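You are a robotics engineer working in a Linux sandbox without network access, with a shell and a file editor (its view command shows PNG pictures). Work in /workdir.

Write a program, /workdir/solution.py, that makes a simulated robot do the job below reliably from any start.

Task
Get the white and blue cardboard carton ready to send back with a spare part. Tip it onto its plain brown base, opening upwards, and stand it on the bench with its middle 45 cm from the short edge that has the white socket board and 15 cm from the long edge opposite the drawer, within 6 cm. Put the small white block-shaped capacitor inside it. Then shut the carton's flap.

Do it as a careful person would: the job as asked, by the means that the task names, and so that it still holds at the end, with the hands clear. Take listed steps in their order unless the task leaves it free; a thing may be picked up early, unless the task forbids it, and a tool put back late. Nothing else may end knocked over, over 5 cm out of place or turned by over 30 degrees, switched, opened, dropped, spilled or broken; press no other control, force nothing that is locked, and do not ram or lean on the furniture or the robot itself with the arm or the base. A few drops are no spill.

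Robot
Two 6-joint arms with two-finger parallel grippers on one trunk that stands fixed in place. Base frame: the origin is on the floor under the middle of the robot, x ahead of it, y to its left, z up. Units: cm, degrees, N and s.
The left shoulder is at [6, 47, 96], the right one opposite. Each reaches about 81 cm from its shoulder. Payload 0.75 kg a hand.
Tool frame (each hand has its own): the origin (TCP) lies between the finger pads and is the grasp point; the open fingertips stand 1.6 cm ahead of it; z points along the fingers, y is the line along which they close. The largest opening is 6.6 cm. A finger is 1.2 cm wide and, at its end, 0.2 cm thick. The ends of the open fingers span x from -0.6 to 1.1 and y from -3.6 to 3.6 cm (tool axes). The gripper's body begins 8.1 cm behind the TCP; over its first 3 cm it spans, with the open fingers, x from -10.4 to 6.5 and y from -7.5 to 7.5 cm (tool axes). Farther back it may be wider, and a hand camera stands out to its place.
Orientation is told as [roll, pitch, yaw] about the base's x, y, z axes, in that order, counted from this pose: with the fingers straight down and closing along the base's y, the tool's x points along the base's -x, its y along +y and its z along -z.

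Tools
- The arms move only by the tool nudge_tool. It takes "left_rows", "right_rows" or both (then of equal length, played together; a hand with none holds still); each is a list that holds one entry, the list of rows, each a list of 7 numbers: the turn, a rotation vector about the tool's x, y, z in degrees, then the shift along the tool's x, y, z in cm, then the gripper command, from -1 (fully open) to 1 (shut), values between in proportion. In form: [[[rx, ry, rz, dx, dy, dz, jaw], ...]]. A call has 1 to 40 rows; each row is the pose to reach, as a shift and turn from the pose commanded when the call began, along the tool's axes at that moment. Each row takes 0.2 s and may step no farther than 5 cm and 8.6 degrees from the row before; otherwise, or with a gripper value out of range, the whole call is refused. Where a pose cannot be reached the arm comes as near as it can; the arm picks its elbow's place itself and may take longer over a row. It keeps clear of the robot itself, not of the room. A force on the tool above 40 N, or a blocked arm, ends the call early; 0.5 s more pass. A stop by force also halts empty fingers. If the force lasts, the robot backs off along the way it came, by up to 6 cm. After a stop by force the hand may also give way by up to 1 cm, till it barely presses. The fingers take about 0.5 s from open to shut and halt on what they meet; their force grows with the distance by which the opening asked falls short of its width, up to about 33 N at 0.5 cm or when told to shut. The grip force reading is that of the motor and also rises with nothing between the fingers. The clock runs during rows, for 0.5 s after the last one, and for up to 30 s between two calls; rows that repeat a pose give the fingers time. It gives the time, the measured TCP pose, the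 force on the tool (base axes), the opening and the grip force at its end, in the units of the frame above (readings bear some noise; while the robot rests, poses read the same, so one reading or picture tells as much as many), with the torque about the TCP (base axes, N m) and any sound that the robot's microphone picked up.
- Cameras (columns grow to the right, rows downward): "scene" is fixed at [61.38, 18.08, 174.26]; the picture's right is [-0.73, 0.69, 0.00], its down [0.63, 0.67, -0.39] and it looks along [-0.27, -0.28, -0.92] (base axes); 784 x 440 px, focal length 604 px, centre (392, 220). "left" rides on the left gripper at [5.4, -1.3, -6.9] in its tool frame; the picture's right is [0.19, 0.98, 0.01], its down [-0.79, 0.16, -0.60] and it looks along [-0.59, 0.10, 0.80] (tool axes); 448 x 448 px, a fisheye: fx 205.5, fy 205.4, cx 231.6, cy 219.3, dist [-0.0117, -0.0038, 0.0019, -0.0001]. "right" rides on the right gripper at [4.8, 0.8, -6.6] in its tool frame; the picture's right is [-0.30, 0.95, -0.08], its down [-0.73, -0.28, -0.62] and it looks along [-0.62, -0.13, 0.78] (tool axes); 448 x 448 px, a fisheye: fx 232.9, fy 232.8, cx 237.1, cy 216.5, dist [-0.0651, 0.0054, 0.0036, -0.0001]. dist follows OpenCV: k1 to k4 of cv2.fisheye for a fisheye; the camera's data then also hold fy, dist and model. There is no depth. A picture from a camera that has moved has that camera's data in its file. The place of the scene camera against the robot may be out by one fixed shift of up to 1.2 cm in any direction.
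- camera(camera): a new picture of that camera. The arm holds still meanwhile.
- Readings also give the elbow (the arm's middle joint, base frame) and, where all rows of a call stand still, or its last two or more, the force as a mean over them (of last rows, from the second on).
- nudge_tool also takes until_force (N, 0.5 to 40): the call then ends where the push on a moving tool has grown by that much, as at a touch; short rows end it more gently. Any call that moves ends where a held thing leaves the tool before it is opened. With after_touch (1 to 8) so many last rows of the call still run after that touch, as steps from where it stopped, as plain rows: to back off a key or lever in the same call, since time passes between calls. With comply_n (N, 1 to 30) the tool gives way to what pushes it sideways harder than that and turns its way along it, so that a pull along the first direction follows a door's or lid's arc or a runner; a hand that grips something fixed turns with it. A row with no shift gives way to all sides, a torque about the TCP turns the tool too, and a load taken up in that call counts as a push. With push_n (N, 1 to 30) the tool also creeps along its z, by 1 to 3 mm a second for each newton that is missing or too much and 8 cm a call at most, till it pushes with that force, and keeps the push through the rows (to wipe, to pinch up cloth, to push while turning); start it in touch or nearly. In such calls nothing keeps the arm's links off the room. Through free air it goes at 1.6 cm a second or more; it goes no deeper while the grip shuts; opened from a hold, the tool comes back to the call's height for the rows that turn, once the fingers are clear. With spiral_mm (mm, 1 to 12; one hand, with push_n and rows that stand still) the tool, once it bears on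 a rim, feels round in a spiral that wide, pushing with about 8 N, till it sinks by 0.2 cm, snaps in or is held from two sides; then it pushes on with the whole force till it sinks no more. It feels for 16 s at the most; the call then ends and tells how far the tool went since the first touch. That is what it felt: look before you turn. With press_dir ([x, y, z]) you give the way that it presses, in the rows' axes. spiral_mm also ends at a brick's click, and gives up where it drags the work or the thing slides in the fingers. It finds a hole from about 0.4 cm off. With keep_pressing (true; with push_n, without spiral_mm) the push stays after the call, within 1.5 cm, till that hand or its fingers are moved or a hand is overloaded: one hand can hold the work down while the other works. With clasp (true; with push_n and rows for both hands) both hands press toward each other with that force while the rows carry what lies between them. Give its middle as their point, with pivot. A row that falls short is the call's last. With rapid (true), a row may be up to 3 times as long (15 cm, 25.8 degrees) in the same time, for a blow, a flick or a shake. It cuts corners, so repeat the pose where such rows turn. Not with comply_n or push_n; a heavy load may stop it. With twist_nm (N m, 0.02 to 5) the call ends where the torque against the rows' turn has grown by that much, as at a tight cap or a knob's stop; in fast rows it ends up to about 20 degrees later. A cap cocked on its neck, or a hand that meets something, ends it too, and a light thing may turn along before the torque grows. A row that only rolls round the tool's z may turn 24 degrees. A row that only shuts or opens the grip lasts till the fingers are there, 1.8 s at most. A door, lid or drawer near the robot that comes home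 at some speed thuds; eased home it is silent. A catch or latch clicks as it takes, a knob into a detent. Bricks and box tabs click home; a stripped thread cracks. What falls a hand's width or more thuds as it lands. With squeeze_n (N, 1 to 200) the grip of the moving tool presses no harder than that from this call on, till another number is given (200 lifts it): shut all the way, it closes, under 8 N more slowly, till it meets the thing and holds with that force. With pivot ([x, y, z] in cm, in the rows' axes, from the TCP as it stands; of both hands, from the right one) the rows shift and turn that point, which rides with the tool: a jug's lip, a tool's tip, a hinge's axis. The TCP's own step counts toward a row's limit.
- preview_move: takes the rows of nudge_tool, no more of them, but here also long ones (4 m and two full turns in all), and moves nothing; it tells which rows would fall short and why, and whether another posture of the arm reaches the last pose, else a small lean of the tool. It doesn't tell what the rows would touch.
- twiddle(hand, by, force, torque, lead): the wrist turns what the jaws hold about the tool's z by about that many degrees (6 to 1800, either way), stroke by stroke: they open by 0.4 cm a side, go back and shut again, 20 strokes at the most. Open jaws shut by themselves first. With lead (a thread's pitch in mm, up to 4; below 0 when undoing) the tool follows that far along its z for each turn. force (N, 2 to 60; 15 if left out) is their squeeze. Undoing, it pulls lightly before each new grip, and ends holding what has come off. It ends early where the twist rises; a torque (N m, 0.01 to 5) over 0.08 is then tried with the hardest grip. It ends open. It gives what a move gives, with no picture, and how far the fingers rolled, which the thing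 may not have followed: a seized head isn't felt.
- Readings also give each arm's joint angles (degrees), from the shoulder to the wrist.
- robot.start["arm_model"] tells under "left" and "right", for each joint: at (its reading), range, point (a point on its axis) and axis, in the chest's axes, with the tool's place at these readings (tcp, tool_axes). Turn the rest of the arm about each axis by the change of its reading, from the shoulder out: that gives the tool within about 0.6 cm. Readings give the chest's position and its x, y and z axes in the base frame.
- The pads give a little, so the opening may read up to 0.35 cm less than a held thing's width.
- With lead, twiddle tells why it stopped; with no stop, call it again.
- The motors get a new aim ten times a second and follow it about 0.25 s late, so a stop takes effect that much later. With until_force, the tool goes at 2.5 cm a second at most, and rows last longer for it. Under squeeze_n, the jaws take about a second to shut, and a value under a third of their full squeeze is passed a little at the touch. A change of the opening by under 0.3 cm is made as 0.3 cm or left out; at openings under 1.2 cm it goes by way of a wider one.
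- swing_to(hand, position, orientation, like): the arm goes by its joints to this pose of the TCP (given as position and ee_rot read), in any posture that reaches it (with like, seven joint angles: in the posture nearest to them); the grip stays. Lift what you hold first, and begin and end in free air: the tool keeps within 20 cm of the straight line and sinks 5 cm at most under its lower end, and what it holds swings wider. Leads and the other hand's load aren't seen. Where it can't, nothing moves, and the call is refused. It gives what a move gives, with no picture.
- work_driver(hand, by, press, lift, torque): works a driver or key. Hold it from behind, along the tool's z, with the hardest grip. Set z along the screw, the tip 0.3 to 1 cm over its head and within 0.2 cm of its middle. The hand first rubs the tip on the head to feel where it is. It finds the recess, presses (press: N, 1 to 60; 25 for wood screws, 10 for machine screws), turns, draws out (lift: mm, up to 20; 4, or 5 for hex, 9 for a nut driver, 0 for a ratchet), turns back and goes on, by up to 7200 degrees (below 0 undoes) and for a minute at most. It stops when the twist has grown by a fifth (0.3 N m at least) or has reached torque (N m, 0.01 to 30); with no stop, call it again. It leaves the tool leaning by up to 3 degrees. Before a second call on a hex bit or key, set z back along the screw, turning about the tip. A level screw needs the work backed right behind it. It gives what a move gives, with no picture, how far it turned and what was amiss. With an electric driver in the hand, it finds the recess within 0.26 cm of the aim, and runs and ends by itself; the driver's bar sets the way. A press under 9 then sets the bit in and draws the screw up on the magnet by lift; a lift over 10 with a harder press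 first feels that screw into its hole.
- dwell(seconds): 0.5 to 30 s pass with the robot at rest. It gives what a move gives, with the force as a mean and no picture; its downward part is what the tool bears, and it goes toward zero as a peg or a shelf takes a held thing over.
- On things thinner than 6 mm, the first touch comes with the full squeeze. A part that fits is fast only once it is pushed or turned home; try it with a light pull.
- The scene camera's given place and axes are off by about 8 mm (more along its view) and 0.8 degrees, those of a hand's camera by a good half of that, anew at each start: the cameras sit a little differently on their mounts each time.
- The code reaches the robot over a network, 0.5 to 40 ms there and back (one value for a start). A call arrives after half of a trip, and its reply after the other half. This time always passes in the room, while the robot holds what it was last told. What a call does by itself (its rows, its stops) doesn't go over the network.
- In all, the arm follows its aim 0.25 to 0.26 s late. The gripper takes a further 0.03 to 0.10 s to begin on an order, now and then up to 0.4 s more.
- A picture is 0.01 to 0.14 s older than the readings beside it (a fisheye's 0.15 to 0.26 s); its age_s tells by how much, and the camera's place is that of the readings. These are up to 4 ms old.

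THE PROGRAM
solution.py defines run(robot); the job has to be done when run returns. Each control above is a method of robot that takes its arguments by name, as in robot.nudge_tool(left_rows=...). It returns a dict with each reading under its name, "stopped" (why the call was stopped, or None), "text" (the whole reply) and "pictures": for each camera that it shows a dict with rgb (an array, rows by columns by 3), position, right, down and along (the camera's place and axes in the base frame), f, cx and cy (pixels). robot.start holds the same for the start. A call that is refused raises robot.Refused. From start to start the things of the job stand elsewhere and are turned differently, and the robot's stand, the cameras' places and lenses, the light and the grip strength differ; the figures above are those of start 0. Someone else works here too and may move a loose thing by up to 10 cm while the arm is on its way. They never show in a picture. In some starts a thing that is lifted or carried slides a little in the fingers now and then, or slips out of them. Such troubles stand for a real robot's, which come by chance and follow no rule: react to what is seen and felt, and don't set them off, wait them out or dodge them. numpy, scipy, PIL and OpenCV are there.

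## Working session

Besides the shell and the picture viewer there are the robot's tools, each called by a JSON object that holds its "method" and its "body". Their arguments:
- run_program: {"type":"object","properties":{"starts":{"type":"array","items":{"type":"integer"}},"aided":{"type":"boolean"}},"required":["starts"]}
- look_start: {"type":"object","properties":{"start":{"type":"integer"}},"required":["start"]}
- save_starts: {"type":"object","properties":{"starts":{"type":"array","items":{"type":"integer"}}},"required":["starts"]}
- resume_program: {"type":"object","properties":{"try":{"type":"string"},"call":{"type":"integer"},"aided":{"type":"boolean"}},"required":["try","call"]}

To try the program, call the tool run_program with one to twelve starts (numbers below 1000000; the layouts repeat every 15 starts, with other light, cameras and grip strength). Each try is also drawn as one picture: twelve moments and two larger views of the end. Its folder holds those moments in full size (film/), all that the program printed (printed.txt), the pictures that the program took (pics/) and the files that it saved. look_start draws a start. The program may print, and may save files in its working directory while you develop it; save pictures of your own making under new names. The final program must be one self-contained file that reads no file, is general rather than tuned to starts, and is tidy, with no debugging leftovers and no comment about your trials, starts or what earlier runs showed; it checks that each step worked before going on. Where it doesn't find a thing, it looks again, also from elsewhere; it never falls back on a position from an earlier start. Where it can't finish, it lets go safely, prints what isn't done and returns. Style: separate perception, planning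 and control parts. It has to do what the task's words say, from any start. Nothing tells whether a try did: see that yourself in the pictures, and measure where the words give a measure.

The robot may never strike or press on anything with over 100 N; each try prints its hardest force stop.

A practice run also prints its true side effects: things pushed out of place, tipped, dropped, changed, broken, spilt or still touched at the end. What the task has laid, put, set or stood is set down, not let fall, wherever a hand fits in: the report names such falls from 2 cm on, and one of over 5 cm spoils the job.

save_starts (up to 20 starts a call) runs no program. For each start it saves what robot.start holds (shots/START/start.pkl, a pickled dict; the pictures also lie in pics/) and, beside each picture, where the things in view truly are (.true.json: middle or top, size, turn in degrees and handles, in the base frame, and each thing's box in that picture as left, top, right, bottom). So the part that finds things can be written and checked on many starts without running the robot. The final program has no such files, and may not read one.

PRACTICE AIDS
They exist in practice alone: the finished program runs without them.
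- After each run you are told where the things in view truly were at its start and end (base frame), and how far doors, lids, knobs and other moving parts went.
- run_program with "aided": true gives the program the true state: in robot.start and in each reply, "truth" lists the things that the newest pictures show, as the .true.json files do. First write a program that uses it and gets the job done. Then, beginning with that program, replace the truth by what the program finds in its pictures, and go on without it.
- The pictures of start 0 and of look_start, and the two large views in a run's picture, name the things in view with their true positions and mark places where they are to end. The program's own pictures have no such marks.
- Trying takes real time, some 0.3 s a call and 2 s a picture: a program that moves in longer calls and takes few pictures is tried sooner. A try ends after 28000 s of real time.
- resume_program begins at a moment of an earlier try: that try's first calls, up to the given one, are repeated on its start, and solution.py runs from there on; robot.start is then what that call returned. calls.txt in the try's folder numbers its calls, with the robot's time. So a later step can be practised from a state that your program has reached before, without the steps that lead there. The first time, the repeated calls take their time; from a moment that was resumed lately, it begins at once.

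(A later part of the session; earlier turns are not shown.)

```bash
''').rep('''@ turn(Z, yaw) @ rest, printed[at] > 0.6)''','''@ pose, printed and face[at] > 0.5)''').rep("half[2] * Z) @ pose","height / 2 * Z) @ pose").rep('''    cell, half = norm(across), np.abs(rest[:3, :3]) @ CAPACITOR_HALF
''','''    cell, height, printed = norm(across), 2 * np.abs(rest[2, :3]) @ CAPACITOR_HALF, rest[2, 2] > 0.5
''').rep('''foot = to_eye * 2 * half[2] / (to_eye[2] + 2 * half[2])  ''','''foot = to_eye * (1, 1, 0) * height / (to_eye[2] + height)''').rep("yaws, rest=np.eye(4))","yaws, rest)").rep("a part for the outline and a part for the print, each up to 1.","a part for the outline and a part for the top face, printed or blank.")
F('e').rep('''np.r_[start, start, start, np.linspace''','''np.r_[np.full(5, start), np.linspace''').rep("np.r_[3.0, 3.0, 3.0, np.full","np.r_[np.full(5, 3.0), np.full").rep("tips[:, :2] += HOVER * np.array([[1.0], [0.4]])","tips[:, :5] += HOVER * np.linspace([1.0], [0.0], 5)").rep("np.delete(paths[keep], 1, axis=1)","np.delete(paths[keep], [1, 2, 3], axis=1)").rep('''    keep = np.flatnonzero(cost < cost.min() + 1.5)
''','''    camera = paths[:, 0] @ model.camera_mount
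    cost += 0.6 * ramp(angle_between(camera[:, :3, 2], unit(-origin(camera))), 40.0, 70.0)
    keep = np.flatnonzero(cost < cost.min() + 2.0)
''').rep('''def drop_options(model, flap, load):''','''SQUARE_LOAD = shift(PAD) @ POINTING_DOWN
RELEASE = 1.0               # the fingers open by this much to let the capacitor go


def drop_options(model, flap, load=SQUARE_LOAD, opening=2 * CAPACITOR_HALF[1]):''').rep("model.hand_balls(2 * np.abs(load[1, :3]) @ CAPACITOR_HALF + 0.6)","model.hand_balls(opening + RELEASE - 0.3)").rep('''def plan_drop(scene, model, load):
    return choose(scene, model, scene.carton.pose, drop_options(model, scene.carton.flap, load), 3.0)


SQUARE_LOAD = shift(PAD) @ POINTING_DOWN
''','''def plan_drop(scene, model, *held):
    return choose(scene, model, scene.carton.pose, drop_options(model, scene.carton.flap, *held), 3.0)


''').rep('''
    grip, stand = combinations(cheapest''','''    cost += penalty(clearance(carton.distance, carton.pose @ holds, behind_fingertips(model.hand_balls(0.0), 9.0)), 0.5, 1.5)

    grip, stand = combinations(cheapest''').rep('''# ---- Getting from one place to another ----
''','''def plan_push(scene, models):
    """A path in the carton's frame that slides it toward the goal: far off, by a wall, and through."""
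    miss = apply(inverse(scene.carton.pose), scene.goal[None])[0, :2]
    axis = np.abs(miss).argmax()
    way = np.sign(miss[axis]) * np.eye(3)[axis]
    poses = leaning(*combinations(range(-60, 61, 15), range(-60, 61, 15), range(0, 360, 45)))
    tips = np.outer(np.array([-2.5, -2.5, -0.4, abs(miss[axis]) - 1.4]) - CARTON_HALF[axis], way)
    paths = shift(tips + np.outer([HOVER, -0.5, -0.5, -0.5], Z)) @ poses[:, None] @ shift(-FINGERTIP)
    carton = Carton(np.eye(4), scene.carton.flap)
    return best_plan(choose(scene, model, scene.carton.pose, Options(grazing(model, carton, paths[:, :3]), paths), 0.0)
                     for model in models)


# ---- Getting from one place to another ----

def plan_look(scene, models, point, distance, slant_cost=1.0):
    """A tool pose from which the hand's camera sees the point, a little ahead of the fingers."""
    heading, slant, spin = combinations(range(0, 360, 20), (5, 15, 25, 35, 45), range(0, 360, 20))
    cameras = backed(shift(point) @ turn(Z, heading) @ leaning(slant, 0.0, spin), distance) @ turn(X, -15.0)
    plans = []
    for model in models:
        tools = cameras @ inverse(model.camera_mount)
        cost = slant_cost * (slant / 45) ** 2 + penalty(clearance(scene.distance, tools, model.hand_balls(FULL_OPENING)), 2.0, 5.0)
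        plans.append(choose(scene, model, np.eye(4), Options(cost, tools[:, None]), FULL_OPENING))
    return best_plan(plans)

''').rep('''    centres, radii = behind_fingertips(model.hand_balls(0.0), 2.5)
    leave = 1.5 * ramp(centres[:, 2], -7.0, 0.0)       # near their tips the fingers may graze the card
    cost = penalty(clearance(carton.distance, paths, (centres, radii - leave)), 0.3, 1.8).max(-1)
''','''    cost = grazing(model, carton, paths)
''').rep('''def cheapest(cost''','''def grazing(model, carton, path):
    """How near a shut hand that pushes with its fingertips comes to the card with the rest of it."""
    centres, radii = behind_fingertips(model.hand_balls(0.0), 2.5)
    leave = 1.5 * ramp(centres[:, 2], -7.0, 0.0)
    return penalty(clearance(carton.distance, path, (centres, radii - leave)), 0.6, 2.0).max(-1)


def cheapest(cost''')
F('f').rep('''            self.readings = self.robot.nudge_tool(**{self.side + "_rows": [rows.tolist()]})
''','''            try:
                self.readings = self.robot.nudge_tool(**{self.side + "_rows": [rows.tolist()]})
            except self.robot.Refused as refusal:
                raise Setback(f"a move was refused: {refusal}") from refusal
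''').rep("as they stand; the camera's comes last.","as they stand.").rep('''            height = self.pose[2, 3] - pose[2, 3]
            if height < -beyond:
                return False
            self.glide([raised(self.pose, -self.TOUCH_STEP)], self.SLOW)
            if self.upward_force > friction + force:
                break
        return True
''','''            if self.upward_force > friction + force or self.pose[2, 3] < pose[2, 3] - beyond:
                break
            self.glide([raised(self.pose, -self.TOUCH_STEP)], self.SLOW)
''').rep("friction = max(self.upward_force, 4.0)","friction = np.clip(self.upward_force, 4.0, 13.0)").rep("        count = 3\n","        count = 2\n")
E
cat > src/g_job.py <<'E'


# ======================================================================================
# Keeping track of the scene
# ======================================================================================

def nearness_residuals(pose, expected, degrees, centimetres):
    rotation_vector, offset = difference(expected, pose)
    return np.r_[rotation_vector / degrees, offset / centimetres]


def flap_residual(carton, expected):
    return (carton.flap - expected.flap) / 8.0


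class Eyes:
    """Takes pictures and brings the scene and the arms' misreadings up to date."""

    def __init__(self, robot, arms):
        self.robot = robot
        self.arms = arms

    def _picture(self, camera):
        return self.robot.camera(camera=camera)["pictures"][camera]

    def scene_view(self, focus=None):
        view = View(self._picture("scene"), focus)
        for arm in self.arms:
            view.hide_behind(*arm.balls(), 1.5)
        return view

    def hand_view(self, arm, focus=None):
        view = View(self._picture(arm.side), focus, arm.pose @ arm.model.camera_mount)
        view.hide_behind(*arm.balls(), 0.6)
        return view

    def _search_carton(self, view, height, height_doubt):
        """Looks for the carton in the scene view, and failing that through the hands' cameras."""
        carton = find_carton(view, height, height_doubt)
        for arm in self.arms:
            carton = carton or find_carton(self.hand_view(arm), height, height_doubt)
        if carton is None:
            raise Setback("the carton is not in sight")
        return carton

    def first_sight(self):
        """A scene that holds just the carton, on a bench without edges."""
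        carton = self._search_carton(self.scene_view(), USUAL_BENCH_HEIGHT, 0.7)
        bench = shift([-500.0, -500.0, carton.corners[:, 2].min()])
        return Scene(bench, Clutter(bench), carton)

    def survey(self, scene):
        """Finds everything anew while the arms are out of the way."""
        def prior(carton, _):
            return np.r_[nearness_residuals(carton.pose, scene.carton.pose, 3.0, 1.5),
                         flap_residual(carton, scene.carton), resting_residuals(carton, scene.height)]

        view = self.scene_view(scene.focus)
        carton, _ = fit_carton(scene.carton, [view], prior, (6, 5, 4, 3, 2, 2))
        match = agreement(view, carton)[0]
        if match < 0.95:
            found = self._search_carton(view, scene.height, 0.15) if match < 0.8 else find_carton(view, scene.height)
            if found and (match < 0.8 or agreement(view, found)[0] > match + 0.03):
                carton = found
        scene.carton = carton
        scene.clutter.update(view, carton)
        if not scene.filled:
            self.seek_capacitor(scene, view)

    def _refit(self, arm, expected, prior, focus):
        """Fits the carton, and if the hand's camera sees it well also the hand's pose, to new pictures.
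        Gives the carton, or None if it is not about where expected, and the views."""
        def residuals(carton, tool):
            tool = arm.pose if tool is None else tool
            return np.r_[prior(carton, tool), flap_residual(carton, expected), nearness_residuals(tool, arm.pose, 3.0, 1.2)]

        views = far, near = self.scene_view(focus), self.hand_view(arm, focus)
        near.hide(lambda rays: expected.trace(near.eye, rays)[1] < 3.0)        # too near for the lens
        correction = turn_onto_carton(near, expected)
        near.pose = correction @ near.pose
        windows = (8, 8, 6, 5, 4, 3, 2, 2)
        carton, tool = fit_carton(expected, views, residuals, windows, correction @ arm.pose)
        far_match, far_share = agreement(far, carton)
        rotation_vector, offset = difference(arm.read_pose, tool)
        if (agreement(near, carton)[0] > 0.8 and (far_match > 0.8 or far_share < 0.25)
                and norm(rotation_vector) < 16 and norm(offset) < 6):
            arm.model.misreading = rotation_vector, offset
            return carton, views
        near.pose = arm.pose @ arm.model.camera_mount
        carton, _ = fit_carton(expected, [far], residuals, windows)
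        far_match, far_share = agreement(far, carton)
        return (carton if far_match > 0.88 and far_share > 0.25 else None), views

    def check_carton(self, scene, arm):
        """Makes sure that the carton still rests where it was seen. Gives the views."""
        def prior(carton, _):
            return np.r_[nearness_residuals(carton.pose, before.pose, 2.0, 0.3), resting_residuals(carton, scene.height)]

        before = scene.carton
        carton, views = self._refit(arm, before, prior, scene.focus)
        scene.carton = carton or before
        if carton is None or norm(carton.centre - before.centre) > 1.5:
            raise Setback("the carton is not where it was seen")
        return views

    def check_hold(self, scene, arm, hold):
        """Makes sure that the carton hangs in the hand. Gives the tool's pose in the carton's frame."""
        def prior(carton, tool):
            return nearness_residuals(carton.pose @ hold, tool, 5.0, 0.6)

        carton, _ = self._refit(arm, Carton(arm.pose @ inverse(hold), scene.carton.flap), prior, scene.focus)
        if carton is None:
            raise Setback("the carton is not in the hand")
        scene.carton = carton
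        hold = inverse(carton.pose) @ arm.pose
        if apply(hold, FINGERTIP[None])[0, 2] > CARTON_HALF[2]:
            raise Setback("the carton has slid out of the fingers")
        return hold

    @staticmethod
    def seek_capacitor(scene, view):
        """Looks for the capacitor on the bench and, if it is not there, in the carton."""
        sighting = find_capacitor(view, scene.bench, scene.carton, scene.bench, (-4, -4), (72, 44))
        scene.capacitor = sighting.pose if sighting.score > CERTAIN_SCORE else None
        if scene.capacitor is None and view.distortion is not None and scene.carton.tilt < 10:
            scene.filled = pale_area_inside(view, scene.carton) > 2.5

    def check_capacitor(self, scene, arm):
        """Finds the capacitor from close by. Its size in the picture tells how high the hand truly is."""
        below = np.r_[origin(scene.capacitor)[:2], scene.height]
        view = self.hand_view(arm, below)
        sighting = find_capacitor(view, scene.bench, scene.carton, shift(below), (-8, -8), (8, 8))
        if sighting.score > 0.4:
            sighting = gauge_capacitor(view, sighting)
        if sighting.score < 0.75 or norm((origin(sighting.pose) - below)[:2]) > 4.0:
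            raise Setback("the capacitor is not where it was seen")
        error = apply(sighting.pose, box_corners(CAPACITOR_HALF))[:, 2].min() - scene.height
        scene.capacitor = raised(sighting.pose, -error)
        arm.model.misreading = difference(arm.read_pose, raised(arm.pose, -error))


# ======================================================================================
# The job
# ======================================================================================

def affordable(plan, deed):
    if plan.cost > AFFORDABLE:
        raise Setback(f"no safe way was found to {deed}")
    return plan


class Job:
    """Looks, does the first step that is still to be done, clears the hands and looks again."""

    MOST_STEPS = 20
    SHUT_FLAP = 4.0

    def __init__(self, robot):
        self.arms = {side: Arm(robot, side) for side in ("left", "right")}
        self.eyes = Eyes(robot, list(self.arms.values()))
        self.scene = None
        self.knows_bench = False
        self.trusts_scene_camera = True     # as to the capacitor
        self.put_back = None                # how to set down what a hand holds, if its step breaks off

    def do(self):
        """Gives a list of what could not be done."""
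        for steps_left in range(self.MOST_STEPS, -3, -1):
            try:
                self.clear_hands()
                if not self.knows_bench and steps_left > 0:
                    self.get_bearings()
                    continue
                if self.knows_bench:
                    self.eyes.survey(self.scene)
                if steps_left <= 0 or not self.undone():
                    break
                self.next_step()()
            except Setback as setback:
                print(f"Setback: {setback}.")
        return self.undone()

    def is_placed(self):
        scene = self.scene
        return self.knows_bench and scene.carton.tilt < 5.0 and scene.miss < (5.0 if scene.filled else 4.6)

    def undone(self):
        filled = self.knows_bench and self.scene.filled
        shut = self.knows_bench and self.scene.carton.flap < self.SHUT_FLAP
        return [lack for lack, done in (("the carton does not stand at its place", self.is_placed()),
                                        ("the capacitor is not in the carton", filled),
                                        ("the flap is not shut", shut)) if not done]

    def next_step(self):
        carton = self.scene.carton
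        if not self.is_placed():
            return self.slide_carton if carton.tilt < 5.0 and carton.flap < 50.0 else self.stand_carton
        if self.scene.filled:
            return self.shut_flap
        return self.fill_carton if carton.flap > WIDE_FLAP - 8.0 else self.widen_flap

    # ---- Moving about ----

    def models_near(self, point):
        return reaching([arm.model for arm in self.arms.values()], point)

    def clear_hands(self):
        if self.put_back:
            self.put_back()
            self.put_back = None
        self.park(self.arms.values())

    def park(self, arms):
        for arm in arms:
            if np.abs(arm.posture - arm.model.PARKED).max() > 12.0:
                self.go(arm, arm.model.PARKED)

    def go(self, arm, posture, loaded=False):
        route = posture[None]
        if self.scene:
            clear = plan_escape(self.scene, arm.model, arm.pose, arm.opening)
            if clear is not None:
                arm.glide([clear], arm.SLOW)
            route = plan_route(self.scene, arm.model, arm.posture, posture, arm.opening, loaded)
        arm.swing(route, arm.STEADY if loaded else arm.FAST)

    def travel(self, arm, pose, loaded=False):
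        self.park(other for other in self.arms.values() if other is not arm)
        model = arm.model
        posture = model.solve(model.within_reach(model.as_read(pose)))[0]
        self.go(arm, np.clip(posture, model.LOW, model.HIGH - 1), loaded)

    def hover_over(self, point, distance, slant_cost=1.0):
        """Brings a hand's camera to look at the point. Gives that arm."""
        plan = affordable(plan_look(self.scene, self.models_near(point), point, distance, slant_cost), "take a look")
        arm = self.arms[plan.model.side]
        self.travel(arm, plan.path[0])
        arm.grip(FULL_OPENING)
        return arm

    def approach_carton(self, plan, opening):
        """Brings the tool to the path's second pose, looking at the carton from the first two. Gives the arm."""
        scene, arm = self.scene, self.arms[plan.model.side]
        arm.grip(opening)
        self.travel(arm, scene.carton.pose @ plan.path[0])
        self.eyes.check_carton(scene, arm)
        arm.glide(scene.carton.pose @ plan.path[:2])
        self.eyes.check_carton(scene, arm)
        arm.settle(scene.carton.pose @ plan.path[1])
        return arm

    # ---- The steps ----

    def get_bearings(self):
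        """Finds the carton and the bench's edges; a hand looks round for what the scene camera misses."""
        self.scene = scene = self.eyes.first_sight()
        views = list(self.eyes.check_carton(scene, self.hover_over(scene.focus, 36.0)))
        bench = find_bench(views, scene.focus)
        for heading in range(0, 360, 90):
            if bench is not None and socket_board_share(views, bench) > 0.04:
                break
            aside = turn(Z, heading) @ (np.eye(4) if bench is None else bench @ turn(Z, 135.0))
            views.append(self.eyes.hand_view(self.hover_over(scene.focus + 14.0 * aside[:3, 0], 36.0), scene.focus))
            bench = find_bench(views, scene.focus)
        if bench is None:
            raise Setback("the bench's edges were not found")
        scene.bench, scene.clutter, self.knows_bench = bench, Clutter(bench), True
        scene.clutter.update(views[1], scene.carton)

    def stand_carton(self):
        scene = self.scene
        plan = affordable(plan_carry(scene, [arm.model for arm in self.arms.values()]), "carry the carton")
        arm, hold = self.approach_carton(plan, WALL_OPENING), plan.hold
        arm.glide(scene.carton.pose @ plan.path[2:], arm.SLOW)
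        self.eyes.check_carton(scene, arm)
        arm.settle(scene.carton.pose @ plan.path[-1])
        self.put_back = lambda: self.give_up_carton(arm, hold)
        arm.grip(0.0)
        pinched = Carton(arm.pose @ inverse(hold), scene.carton.flap)
        arm.glide(carry_path(scene, pinched, plan.target)[:1] @ hold, arm.SLOW)
        hold = self.eyes.check_hold(scene, arm, hold)
        arm.glide(carry_path(scene, scene.carton, plan.target) @ hold)
        hold = self.eyes.check_hold(scene, arm, hold)
        arm.glide([raised(plan.target, 1.8) @ hold], arm.SLOW)
        hold = self.eyes.check_hold(scene, arm, hold)
        self.set_carton_down(arm, hold, plan.target)
        self.put_back = None

    def set_carton_down(self, arm, hold, pose):
        arm.touch(pose @ hold, 1.0)
        arm.grip(WALL_OPENING)
        self.scene.carton = self.scene.lowered(replace(self.scene.carton, pose=arm.pose @ inverse(hold)))

    def give_up_carton(self, arm, hold):
        """Sets the carton down where it is, if the hand still has it."""
        scene = self.scene
        scene.carton = scene.lowered(replace(scene.carton, pose=arm.pose @ inverse(hold)))
        try:
            hold = self.eyes.check_hold(scene, arm, hold)
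            self.set_carton_down(arm, hold, scene.lowered(scene.carton).pose)
        except Setback:
            arm.grip(max(arm.opening, 1.5))

    def slide_carton(self):
        scene = self.scene
        plan = affordable(plan_push(scene, self.models_near(scene.focus)), "slide the carton to its place")
        arm = self.approach_carton(plan, 0.0)
        path = scene.carton.pose @ plan.path[2:]
        arm.glide(path, arm.SLOW)
        scene.carton = replace(scene.carton, pose=path[1] @ inverse(path[0]) @ scene.carton.pose)

    def widen_flap(self):
        scene = self.scene
        plan = affordable(plan_sweep(scene, self.models_near(scene.focus), WIDE_FLAP), "open the flap wider")
        arm = self.approach_carton(plan, 0.0)
        path = scene.carton.pose @ plan.path
        arm.glide(path[2:-1], arm.SLOW)
        scene.carton = replace(scene.carton, flap=WIDE_FLAP)
        arm.settle(path[-2])
        arm.glide(path[-1:])

    def fill_carton(self):
        scene = self.scene
        if scene.capacitor is None or not self.trusts_scene_camera:
            self.search_capacitor()
        if not scene.filled:
            self.lay_in(*self.take_capacitor())

    def search_capacitor(self):
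        """Looks over the bench, and into the carton, with a hand's camera."""
        scene = self.scene
        spots = [(spot, 27.0, 1.0) for spot in apply(scene.bench, GOAL + np.array([[-20, -3, 0], [10, 0, 0], [-10, 14, 0]]))]
        spots.insert(1, (scene.focus, 25.0, 6.0))
        for spot, distance, slant_cost in spots:
            _, view = self.eyes.check_carton(scene, self.hover_over(spot, distance, slant_cost))
            self.eyes.seek_capacitor(scene, view)
            if scene.filled or scene.capacitor is not None:
                return
        self.trusts_scene_camera = True
        raise Setback("the capacitor was not found")

    def take_capacitor(self):
        """Gives the arm that holds the capacitor and the capacitor's pose in its hand."""
        scene = self.scene
        pick = min((plan_pick(scene, model) for model in self.models_near(scene.focus)),
                   key=lambda option: option.cost + plan_drop(scene, option.model).cost)
        arm = self.arms[affordable(pick, "take the capacitor").model.side]
        self.travel(arm, scene.capacitor @ pick.path[0])
        arm.grip(pick.opening)
        self.trusts_scene_camera = False
        self.eyes.check_capacitor(scene, arm)
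        self.trusts_scene_camera = True
        pick = affordable(plan_pick(scene, arm.model, arm.pose), "take the capacitor")
        arm.grip(pick.opening)
        arm.glide(scene.capacitor @ pick.path[1:2])
        self.eyes.check_capacitor(scene, arm)
        _, above, down = scene.capacitor @ affordable(plan_pick(scene, arm.model, arm.pose), "take the capacitor").path
        arm.glide([above], arm.SLOW)
        arm.settle(above)
        arm.touch(down, 0.8)
        self.put_back = lambda: self.give_up_capacitor(arm, down)
        arm.grip(0.0)
        load, scene.capacitor = inverse(down) @ scene.capacitor, None
        arm.glide([raised(down, 4.0)], arm.SLOW)
        self.expect_load(arm)
        return arm, load

    @staticmethod
    def expect_load(arm):
        if not arm.is_loaded:
            raise Setback("the capacitor is not in the hand")

    def give_up_capacitor(self, arm, down):
        """Lays the capacitor back where it was taken, if the hand still has it."""
        if arm.is_loaded:
            self.travel(arm, raised(down, 4.0), loaded=True)
            arm.touch(down, 1.0)
        arm.grip(arm.opening + 2.0)

    def lay_in(self, arm, load):
        scene = self.scene
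        path = affordable(plan_drop(scene, arm.model, load, arm.opening), "reach into the carton").path
        self.travel(arm, scene.carton.pose @ path[0], loaded=True)
        self.eyes.check_carton(scene, arm)
        arm.settle(scene.carton.pose @ path[0])
        arm.glide(scene.carton.pose @ path[1:2], arm.SLOW)
        self.eyes.check_carton(scene, arm)
        self.expect_load(arm)
        arm.touch(scene.carton.pose @ path[2], 0.5)
        self.put_back = None
        arm.grip(arm.opening + RELEASE)
        arm.glide(scene.carton.pose @ path[1::-1], arm.SLOW)
        _, view = self.eyes.check_carton(scene, arm)
        scene.filled = pale_area_inside(view, scene.carton) > 2.5

    def shut_flap(self):
        scene = self.scene
        plan = affordable(plan_sweep(scene, self.models_near(scene.focus), 0.0), "shut the flap")
        arm = self.approach_carton(plan, 0.0)
        path = scene.carton.pose @ plan.path
        arm.glide(path[2:-2], arm.SLOW)
        scene.carton = replace(scene.carton, flap=0.0)
        arm.touch(path[-2], 1.2, force=6.0)
        arm.glide(path[-1:])
        self.eyes.check_carton(scene, arm)


def run(robot):
    undone = Job(robot).do()
    print("Not done: " + "; ".join(undone) + "." if undone else "The carton stands packed and shut at its place.")
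E
python - <<'E'
import sys;sys.path.insert(0,'/workdir')
from ed import F
F('f').rep('''    @property
    def upward_force''','''    @property
    def is_loaded(self):
        return self.jaw == 1.0 and self.opening > 1.0

    @property
    def upward_force''')
F('e').rep('''    capacitor: np.ndarray = None
''','''    capacitor: np.ndarray = None
    filled: bool = False
''').rep('''    @property
    def miss''','''    @property
    def focus(self):
        """The point on the bench under the carton."""
        return np.r_[self.carton.centre[:2], self.height]

    @property
    def miss''').rep("norm((self.carton.centre - self.goal)[:2])","norm(self.focus - self.goal)").rep('''    def edge_distance''','''    def lowered(self, carton):
        return replace(carton, pose=raised(carton.pose, self.height - carton.corners[..., 2].min(-1)))

    def edge_distance''').rep("raised(poses, scene.height + CARRY_HEIGHT - Carton(poses, carton.flap).corners[..., 2].min(-1))","raised(scene.lowered(Carton(poses, carton.flap)).pose, CARRY_HEIGHT)").between("def plan_pick","        cost += penalty(clearance(scene.carton",'''def plan_pick(scene, model, tool=None):
    """A path in the capacitor's frame: far off, just above it, and down with the fingertips on the bench.
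    With the pose of a tool that is already near, the path keeps to about its orientation."""
    others = replace(scene, capacitor=None)
    rotation = scene.capacitor[:3, :3]
    upright = np.abs(rotation[2]).argmax()
    long, short = np.delete(np.arange(3), upright)
    picks = []
    for axis, play, extra in ((short, 3.0, 0.0), (short, 1.8, 0.6), (long, 2.9, 1.2)):
        pitch, lean, spin, skew = combinations(range(-50, 51, 10), range(-24, 25, 6), (0, 180), (-12, 0, 12))
        opening = 2 * CAPACITOR_HALF[axis] + play
        balls = model.hand_balls(opening)
        across = np.degrees(np.arctan2(-rotation[0, axis], rotation[1, axis]))
        poses = shift(origin(scene.capacitor)) @ turn(Z, across + skew) @ leaning(pitch, lean, spin) @ shift(-PAD)
        poses = raised(poses, scene.height - clearance(lambda points: points[..., 2], poses, balls))
        above = raised(poses, 3.5)
        paths = inverse(scene.capacitor) @ np.stack([backed(above, HOVER), above, poses], 1)
        cost = extra + 0.8 * (pitch / 45) ** 2 + (lean / 16) ** 2 + 0.4 * (skew / 12) ** 2
        if tool is not None:
            cost += (norm(difference(tool, poses)[0]) / 18) ** 2
''')
F('z').rep('''def _refit(r, e, arm, exp, *a):
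''','''def _refit(r, e, arm, exp, *a):
    r = r[0]
''').rep("np.array(_AG[-2:]).ravel() * 100), _cart(r), 'mis', *arm.model.misreading)","np.array(_AG[-3:]).ravel() * 100), _cart(r), 'mis', *arm.model.misreading)").rep("def _logview(v, eyes, arm=None):\n","def _logview(v, eyes, arm=None, *a):\n    arm = arm if isinstance(arm, Arm) else None; _AG.clear()\n").rep("'cup', sc.clutter.cup))","'cup', sc.clutter.cup, 'filled', sc.filled))")
E
cat > src/z_extra.txt <<'E'
def _cap(tag):
    def f(r, *a):
        c = _TH.get('fan capacitor'); e = ''
        if c and _true() is not None:
            e = f"err {origin(r.pose) - c['centre'] - _JOB.scene.carton.centre + _true().centre} yaw {(np.degrees(np.arctan2(r.pose[1, 0], r.pose[0, 0])) - c['yaw'] + 180) % 360 - 180:.0f} tilt {c['tilt']}"
        print('  ' + tag, len(_LOG) - 1, '%.2f' % r.score, r.legible, origin(r.pose), r.pose[2, :3], e)
    return f
_wrap(globals(), 'find_capacitor', _cap('cap')); _wrap(globals(), 'gauge_capacitor', _cap('gauge'))
_wrap(globals(), 'pale_area_inside', lambda r, *a: print('  pale %.1f' % r))
_wrap(globals(), 'find_bench', lambda r, v, n: print('  bench', len(v), None if r is None else (origin(r), round(socket_board_share(v, r), 2))))
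Job.MOST_STEPS = 12
E
sed -i "s/v=S.View(st\['pictures'\]\['scene'\])$/v=S.View(st['pictures']['scene'],focus)/; s/def scene_view(S,st):/def scene_view(S,st,focus=None):/" dev.py
sed -i "s/v=S.View(e\['pic'\]);v.pose=e\['pose'\].copy();/v=S.View(e['pic'],e['scene'] and np.r_[e['scene'][1][:2,3],e['scene'][0][2,3]],e['pose'].copy());/" dev.py
sed -i "s/v=scene_view(S,st);b=T/v=scene_view(S,st,c-[0,0,4]);b=T/; s/S.plan_drop(sc,m,S.SQUARE_LOAD)/S.plan_drop(sc,m)/g" t10.py
./mk.sh; python t10.py "(7,9,14,19)"; sed -i 's/76,1.0/76,.7/' t6.py; python t6.py
```

```text
  7 std f 76 carry r 0.6 pad [-1.2 -7.9  1.6] z [-0.5  0.  -0.9] mis  0 at [45. 15.] yaw  150 open r 0.5 pick r 0.5/5.4 drop 0.1 (13.3) shut r 0.2 t 2 3
  9 lie f 75 carry r 4.0 pad [4.9 0.  1.6] z [-0.1 -0.9 -0.5] mis 12 at [45.  11.4] yaw  180 open r 0.8 pick r 0.0/5.4 drop 1.0 (46.5) shut r 1.5 t 2 4
 14 lie f 90 carry r 1.4 pad [4.9 0.  0.8] z [-0.2 -0.5 -0.8] mis 12 at [45. 13.] yaw  150 open r 0.8 pick r 0.0/5.4 drop 0.6 (4.9) shut r 0.4 t 2 4
 19 std f 69 carry l 5.6 pad [-0.   7.9  1.6] z [-0.7 -0.  -0.7] mis 17 at [45.  11.4] yaw  180 open r 0.6 pick r 0.0/5.4 drop 0.1 (14.7) shut r 0.2 t 3 6
none []
med [ 0.1 -0.1  0.1  0.1  0.2  0.6  0.1 99.6  2.4] mad [0.7 0.7 0.6 1.2 0.9 0.7 1.7 0.6 0.1] [88.7 91.9 92.4 93.3 93.6 93.7 93.7 94. ]
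70 [-8.6 -1.  -0.9 -1.3 -0.1  0.4  7.9 96.   2.4]
38 [-7.6  1.2  0.6 -0.9  0.3  1.  11.1 95.9  2.4]
78 [-0.1  1.1 -0.1 -1.7  1.1  0.4 22.5 99.7  2.5]
48 [ 0.1  0.5  0.  -0.8 -0.1  0.3 22.3 99.9  2.4]
99 [ -2.8  -3.4  -0.2   2.3  -2.8   0.2 -20.3 100.    2.4]
36 [-0.5 -0.9  0.1  0.1  1.8 -0.2 18.2 99.5  2.3]
50 [-1.2 -3.4  0.3 -0.5 -0.2  0.2 17.3 99.2  2.4]
13 [ 0.2 -0.  -0.1  0.  -0.4  0.  16.3 99.8  2.4]
```

```bash
cd /workdir && ls && wc -l src/* && cat build.sh mk.sh && cat src/a_model.py
```

```text
__pycache__
build.sh
dev.py
ed.py
exp
mk.sh
mont.py
pics
runs
shots
show.py
sol.py
solution.py
src
start0
t1.py
t10.py
t11.py
t12.py
t13.py
t2.py
t3.py
t4.py
t5.py
t6.py
t7.py
t8.py
t9.py
tab.py
v
  284 src/a_model.py
  363 src/b_carton.py
  199 src/c_bench.py
  116 src/d_capacitor.py
  390 src/e_plan.py
  132 src/f_control.py
  410 src/g_job.py
   71 src/z_dev.py
   11 src/z_extra.txt
 1976 total
#!/bin/bash
cat /workdir/src/[a-y]_*.py > /workdir/sol.py
#!/bin/bash
cd /workdir; ./build.sh; cat sol.py src/z_dev.py > solution.py; python -c "import solution"
"""Stand the carton on its place on the bench, put the capacitor in and shut the flap.

Lengths are in cm and angles in degrees. Poses are 4x4 matrices; most helpers take stacks of them.
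All places are told as the scene camera sees them, and each arm learns from its own camera how its
readings differ from that.
"""
from collections import namedtuple
from dataclasses import dataclass, replace
from itertools import product

import cv2
import numpy as np
from scipy import ndimage
from scipy.spatial.transform import Rotation


# ======================================================================================
# Geometry
# ======================================================================================

X, Y, Z = np.eye(3)


def norm(vectors):
    return np.sqrt(np.einsum("...i,...i->...", vectors, vectors))


def unit(vectors):
    return vectors / (norm(vectors)[..., None] + 1e-12)


def ramp(value, zero, one):
    return np.clip((value - zero) / (one - zero), 0.0, 1.0)


def shift(offset):
    offset = np.asarray(offset, float)
    pose = np.tile(np.eye(4), offset.shape[:-1] + (1, 1))
    pose[..., :3, 3] = offset
    return pose


def turn(axis, angle=1.0):
    """The turn about an axis through the origin; without an angle, `axis` is a rotation vector."""
    vector = np.asarray(angle, float)[..., None] * axis
    pose = shift(np.zeros(vector.shape))
    matrices = Rotation.from_rotvec(vector.reshape(-1, 3), degrees=True).as_matrix()
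    pose[..., :3, :3] = matrices.reshape(vector.shape[:-1] + (3, 3))
    return pose


def inverse(pose):
    return np.linalg.inv(pose)


def origin(pose):
    return pose[..., :3, 3]


def apply(pose, points):
    """Points (n, 3) of a pose's own frame, told in the outer frame."""
    return points @ np.swapaxes(pose[..., :3, :3], -1, -2) + pose[..., None, :3, 3]


def nudged(pose, rotation_vector, offset):
    """The pose turned about its own origin and shifted, both in the outer frame's axes."""
    return shift(origin(pose) + offset) @ turn(rotation_vector) @ shift(-origin(pose)) @ pose


def difference(start, end):
    """The rotation vector and the offset with which `nudged` takes start to end."""
    matrices = end[..., :3, :3] @ np.swapaxes(start[..., :3, :3], -1, -2)
    vectors = Rotation.from_matrix(matrices.reshape(-1, 3, 3)).as_rotvec(degrees=True)
    return vectors.reshape(matrices.shape[:-1]), origin(end) - origin(start)


def blend(start, end, fraction):
    rotation_vector, offset = difference(start, end)
    return nudged(start, rotation_vector * fraction, offset * fraction)


def backed(pose, distance):
    """The tool pose drawn back along its fingers."""
    return pose @ shift(np.multiply.outer(distance, -Z))


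def raised(pose, height):
    return shift(np.multiply.outer(height, Z)) @ pose


def angle_between(first, second):
    return np.degrees(np.arccos(np.clip(np.sum(first * second, -1), -1.0, 1.0)))


def combinations(*choices):
    """One array per argument, together running through all combinations."""
    return np.array(list(product(*choices)), float).T


def box_distance(points, low, high):
    """Distance of points from an axis-aligned box, negative inside."""
    beyond = np.maximum(low - points, points - high)
    return norm(np.maximum(beyond, 0.0)) + np.minimum(beyond.max(-1), 0.0)


def box_corners(half):
    return np.array(list(product((-1, 1), repeat=3))) * half


# ======================================================================================
# What the things and the robot are like
# ======================================================================================

GOAL = np.array([45.0, 15.0, 0.0])      # from the socket board's edge, from the front edge
USUAL_BENCH_HEIGHT = 76.0               # only seeds the search in the first picture

CARTON_HALF = np.array([5.0, 8.0, 3.45])
HINGE = np.array([-5.0, 0.0, 3.5])
FLAP_LENGTH = 10.0
CAPACITOR_HALF = np.array([1.82, 1.18, 0.9])

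OTHER, TEAL, WHITE, BROWN = range(4)

# A flat piece of card. In the carton's frame x runs from the hinge to the front wall and z from
# the base to the opening; pieces on the flap are told from the hinge, as they lie when it is shut.
Panel = namedtuple("Panel", "on_flap low high paint_below paint_above")
PANELS = [Panel(on_flap, np.array(low), np.array(high), below, above) for on_flap, low, high, below, above in (
    (False, (-4.9, -7.9, -3.35), (4.9, 7.9, -3.35), BROWN, BROWN),    # base
    (False, (4.9, -7.9, -3.35), (4.9, 7.9, 3.45), TEAL, WHITE),       # front wall
    (False, (-4.9, -7.9, -3.35), (-4.9, 7.9, 3.45), TEAL, TEAL),      # hinge wall
    (False, (-4.9, -7.9, -3.35), (4.9, -7.9, 3.45), TEAL, TEAL),      # end wall
    (False, (-4.9, 7.9, -3.35), (4.9, 7.9, 3.45), TEAL, TEAL),        # end wall
    (True, (0.0, -8.0, 0.0), (10.0, 4.4, 0.0), TEAL, WHITE),          # flap, printed part
    (True, (0.0, 4.4, 0.0), (10.0, 8.0, 0.0), TEAL, TEAL),            # flap, coloured band
    (True, (9.6, -7.2, -1.5), (9.6, 7.2, 0.0), TEAL, TEAL),           # tuck lip
    (True, (10.0, -1.1, 0.0), (10.9, 1.1, 0.0), TEAL, TEAL),          # pull tab
)]
PAINTS = np.array([paint for panel in PANELS for paint in panel[3:]] + [OTHER])


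@dataclass(frozen=True)
class Carton:
    pose: np.ndarray
    flap: float

    @property
    def centre(self):
        return origin(self.pose)

    @property
    def flap_pose(self):
        return self.pose @ shift(HINGE) @ turn(-Y, self.flap)

    @property
    def tilt(self):
        return angle_between(self.pose[..., :3, 2], Z)

    @property
    def corners(self):
        tips = np.array([[FLAP_LENGTH, -CARTON_HALF[1], 0.0], [FLAP_LENGTH, CARTON_HALF[1], 0.0]])
        return np.concatenate([apply(self.pose, box_corners(CARTON_HALF)), apply(self.flap_pose, tips)], -2)

    def distance(self, points, body=True, flap=True):
        """Distance of points from the nearest card of the chosen parts."""
        nearest = np.inf
        for on_flap, wanted in ((False, body), (True, flap)):
            if wanted:
                local = apply(inverse(self.flap_pose if on_flap else self.pose), points)
                for panel in PANELS:
                    if panel.on_flap == on_flap:
                        nearest = np.minimum(nearest, norm(local - np.clip(local, panel.low, panel.high)))
        return nearest

    def trace(self, eye, rays):
        """The face (an index into PAINTS, -1 for none) that each ray meets first, and how far off."""
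        face = np.full(rays.shape[:-1], -1)
        depth = np.full(rays.shape[:-1], np.inf)
        seen_from = [((eye - origin(pose)) @ pose[:3, :3], rays @ pose[:3, :3])
                     for pose in (self.pose, self.flap_pose)]
        for index, panel in enumerate(PANELS):
            start, way = seen_from[panel.on_flap]
            normal = int(np.argmin(panel.high - panel.low))
            reach = (panel.low[normal] - start[normal]) / (way[..., normal] + 1e-12)
            hit = (reach > 0) & (reach < depth)
            for axis in {0, 1, 2} - {normal}:
                at = start[axis] + reach * way[..., axis]
                hit &= (at >= panel.low[axis]) & (at <= panel.high[axis])
            face[hit] = 2 * index + (start[normal] > panel.low[normal])
            depth[hit] = reach[hit]
        return face, depth


POINTING_DOWN = turn(Y, 180.0)
FULL_OPENING = 6.6
FINGERTIP = np.array([0.35, 0.0, 1.6])
# Balls that fill one finger: z, the x of each ball, the distance from the pad's plane, radius.
FINGER_BALLS = ((1.35, (0.0, 0.7), 0.15, 0.3), (0.6, (-0.2, 0.85), 0.42, 0.42), (-0.3, (-0.5, 1.0), 0.68, 0.55),
                (-1.4, (-0.75, 1.15), 1.0, 0.75), (-2.7, (-1.05, 1.25), 1.4, 1.0), (-4.1, (-1.35, 1.7), 1.68, 1.2),
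                (-5.5, (-1.55, 1.95), 1.75, 1.2), (-7.0, (-1.1, 1.1), 1.75, 1.2))
# Balls (x, y, z, radius) that fill the fingers' rail, the motor, the side bracket and the wrist.
BODY_BALLS = [(x, y, -8.9, 1.4) for x in (-1.0, 1.0) for y in np.linspace(-6.4, 6.4, 7)] + [
    (-1.2, 0.0, -12.5, 3.5), (-0.8, 0.0, -16.0, 3.6), (-6.0, 0.0, -12.7, 1.8), (-9.5, 0.0, -12.0, 3.1),
    (0.0, 0.0, -20.0, 4.2)]
BRACKET_FOOT = np.array([1.0, 0.0, -9.5])
TRUNK_PLATE = (np.array([-19.0, -61.0, 79.0]), np.array([19.0, 61.0, 83.5]))


class ArmModel:
    """Kinematics and shape of one arm. Postures are six joint angles, signed as for the right arm."""

    LOW = np.array([-170.0, -100.0, 11.3, -175.0, 0.0, -175.0])
    HIGH = np.array([170.0, 70.0, 172.0, 175.0, 126.0, 175.0])
    UPPER_ARM = np.array([6.0, 0.0, 30.0])
    FOREARM = 30.0
    HAND = 19.97
    PARKED = np.array([0.0, -42.0, 100.0, 0.0, 112.0, 0.0])

    def __init__(self, side, shoulder, camera_mount):
        self.side = side
        self.shoulder = shoulder
        self.camera_mount = camera_mount
        self.misreading = (np.zeros(3), np.zeros(3))    # the nudge from the tool's read pose to its seen pose

    def as_seen(self, read_pose):
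        return nudged(read_pose, *self.misreading)

    def as_read(self, seen_pose):
        return nudged(seen_pose, -self.misreading[0], -self.misreading[1])

    def posture(self, readings):
        angles = np.delete(np.array(readings[self.side + "_joint angles"], float), 2)
        return angles * ((-1, 1, 1, -1, 1, -1) if self.side == "left" else 1)

    def links(self, posture):
        """Poses of the elbow and of the tool."""
        joint = np.moveaxis(posture, -1, 0)
        elbow = shift(self.shoulder) @ turn(Z, joint[0]) @ turn(Y, joint[1]) @ shift(self.UPPER_ARM)
        wrist = elbow @ turn(Y, joint[2]) @ shift(self.FOREARM * Z) @ turn(Z, joint[3]) @ turn(Y, joint[4])
        return elbow, wrist @ turn(Z, joint[5]) @ shift(self.HAND * Z)

    def tool_pose(self, posture):
        return self.links(posture)[1]

    def solve(self, tool):
        """The posture for a tool pose, and the reach that is left over (below 0: out of reach)."""
        wrist = origin(backed(tool, self.HAND)) - self.shoulder
        span, upper, fore = norm(wrist), norm(self.UPPER_ARM), self.FOREARM
        bend = np.arccos(np.clip((span ** 2 - upper ** 2 - fore ** 2) / (2 * upper * fore), -1, 1))
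        lean = (np.arctan2(norm(wrist[..., :2]), wrist[..., 2])
                - np.arctan2(fore * np.sin(bend), upper + fore * np.cos(bend)))
        heading = np.arctan2(wrist[..., 1], wrist[..., 0])
        crank = np.arctan2(self.UPPER_ARM[0], self.UPPER_ARM[2])
        rest = turn(Y, -np.degrees(lean + bend)) @ turn(Z, -np.degrees(heading)) @ tool
        angles = (heading, lean - crank, bend + crank, np.arctan2(rest[..., 1, 2], rest[..., 0, 2]),
                  np.arccos(np.clip(rest[..., 2, 2], -1, 1)), np.arctan2(rest[..., 2, 1], -rest[..., 2, 0]))
        return np.degrees(np.stack(angles, -1)), upper + fore - span

    def within_reach(self, tool):
        """The tool pose, leant about the fingertips as far as it takes to bring the wrist within reach."""
        for _ in range(12):
            lack = 0.4 - self.solve(tool)[1]
            if lack < 0.05:
                break
            tip = apply(tool, FINGERTIP[None])[0]
            axis = unit(np.cross(tool[:3, 2], tip - self.shoulder))
            tool = shift(tip) @ turn(axis, min(2.7 * lack, 8.0)) @ shift(-tip) @ tool
        return tool

    def hand_balls(self, opening):
        """Centres (tool frame) and radii of balls that fill the hand, from the fingertips back."""
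        balls = [(x, sign * (opening / 2 + out), z, radius)
                 for z, xs, out, radius in FINGER_BALLS for x in xs for sign in (-1, 1)]
        camera = origin(backed(self.camera_mount, 1.2))
        bracket = [(*(camera + part * (BRACKET_FOOT - camera)), 1.3) for part in (0.66, 0.33)]
        balls = np.array(balls + BODY_BALLS + bracket + [(*camera, 1.5)])
        return balls[:, :3], balls[:, 3]

    def arm_balls(self, posture):
        """Centres and radii of balls that fill the upper arm and the forearm."""
        elbow, tool = self.links(posture)
        elbow, wrist = origin(elbow), origin(backed(tool, self.HAND))
        centres = [start + (end - start) * fraction for start, end in ((self.shoulder, elbow), (elbow, wrist))
                   for fraction in np.linspace(0.2, 1.0, 6)]
        return np.stack(centres, -2), np.full(len(centres), 4.2)
```

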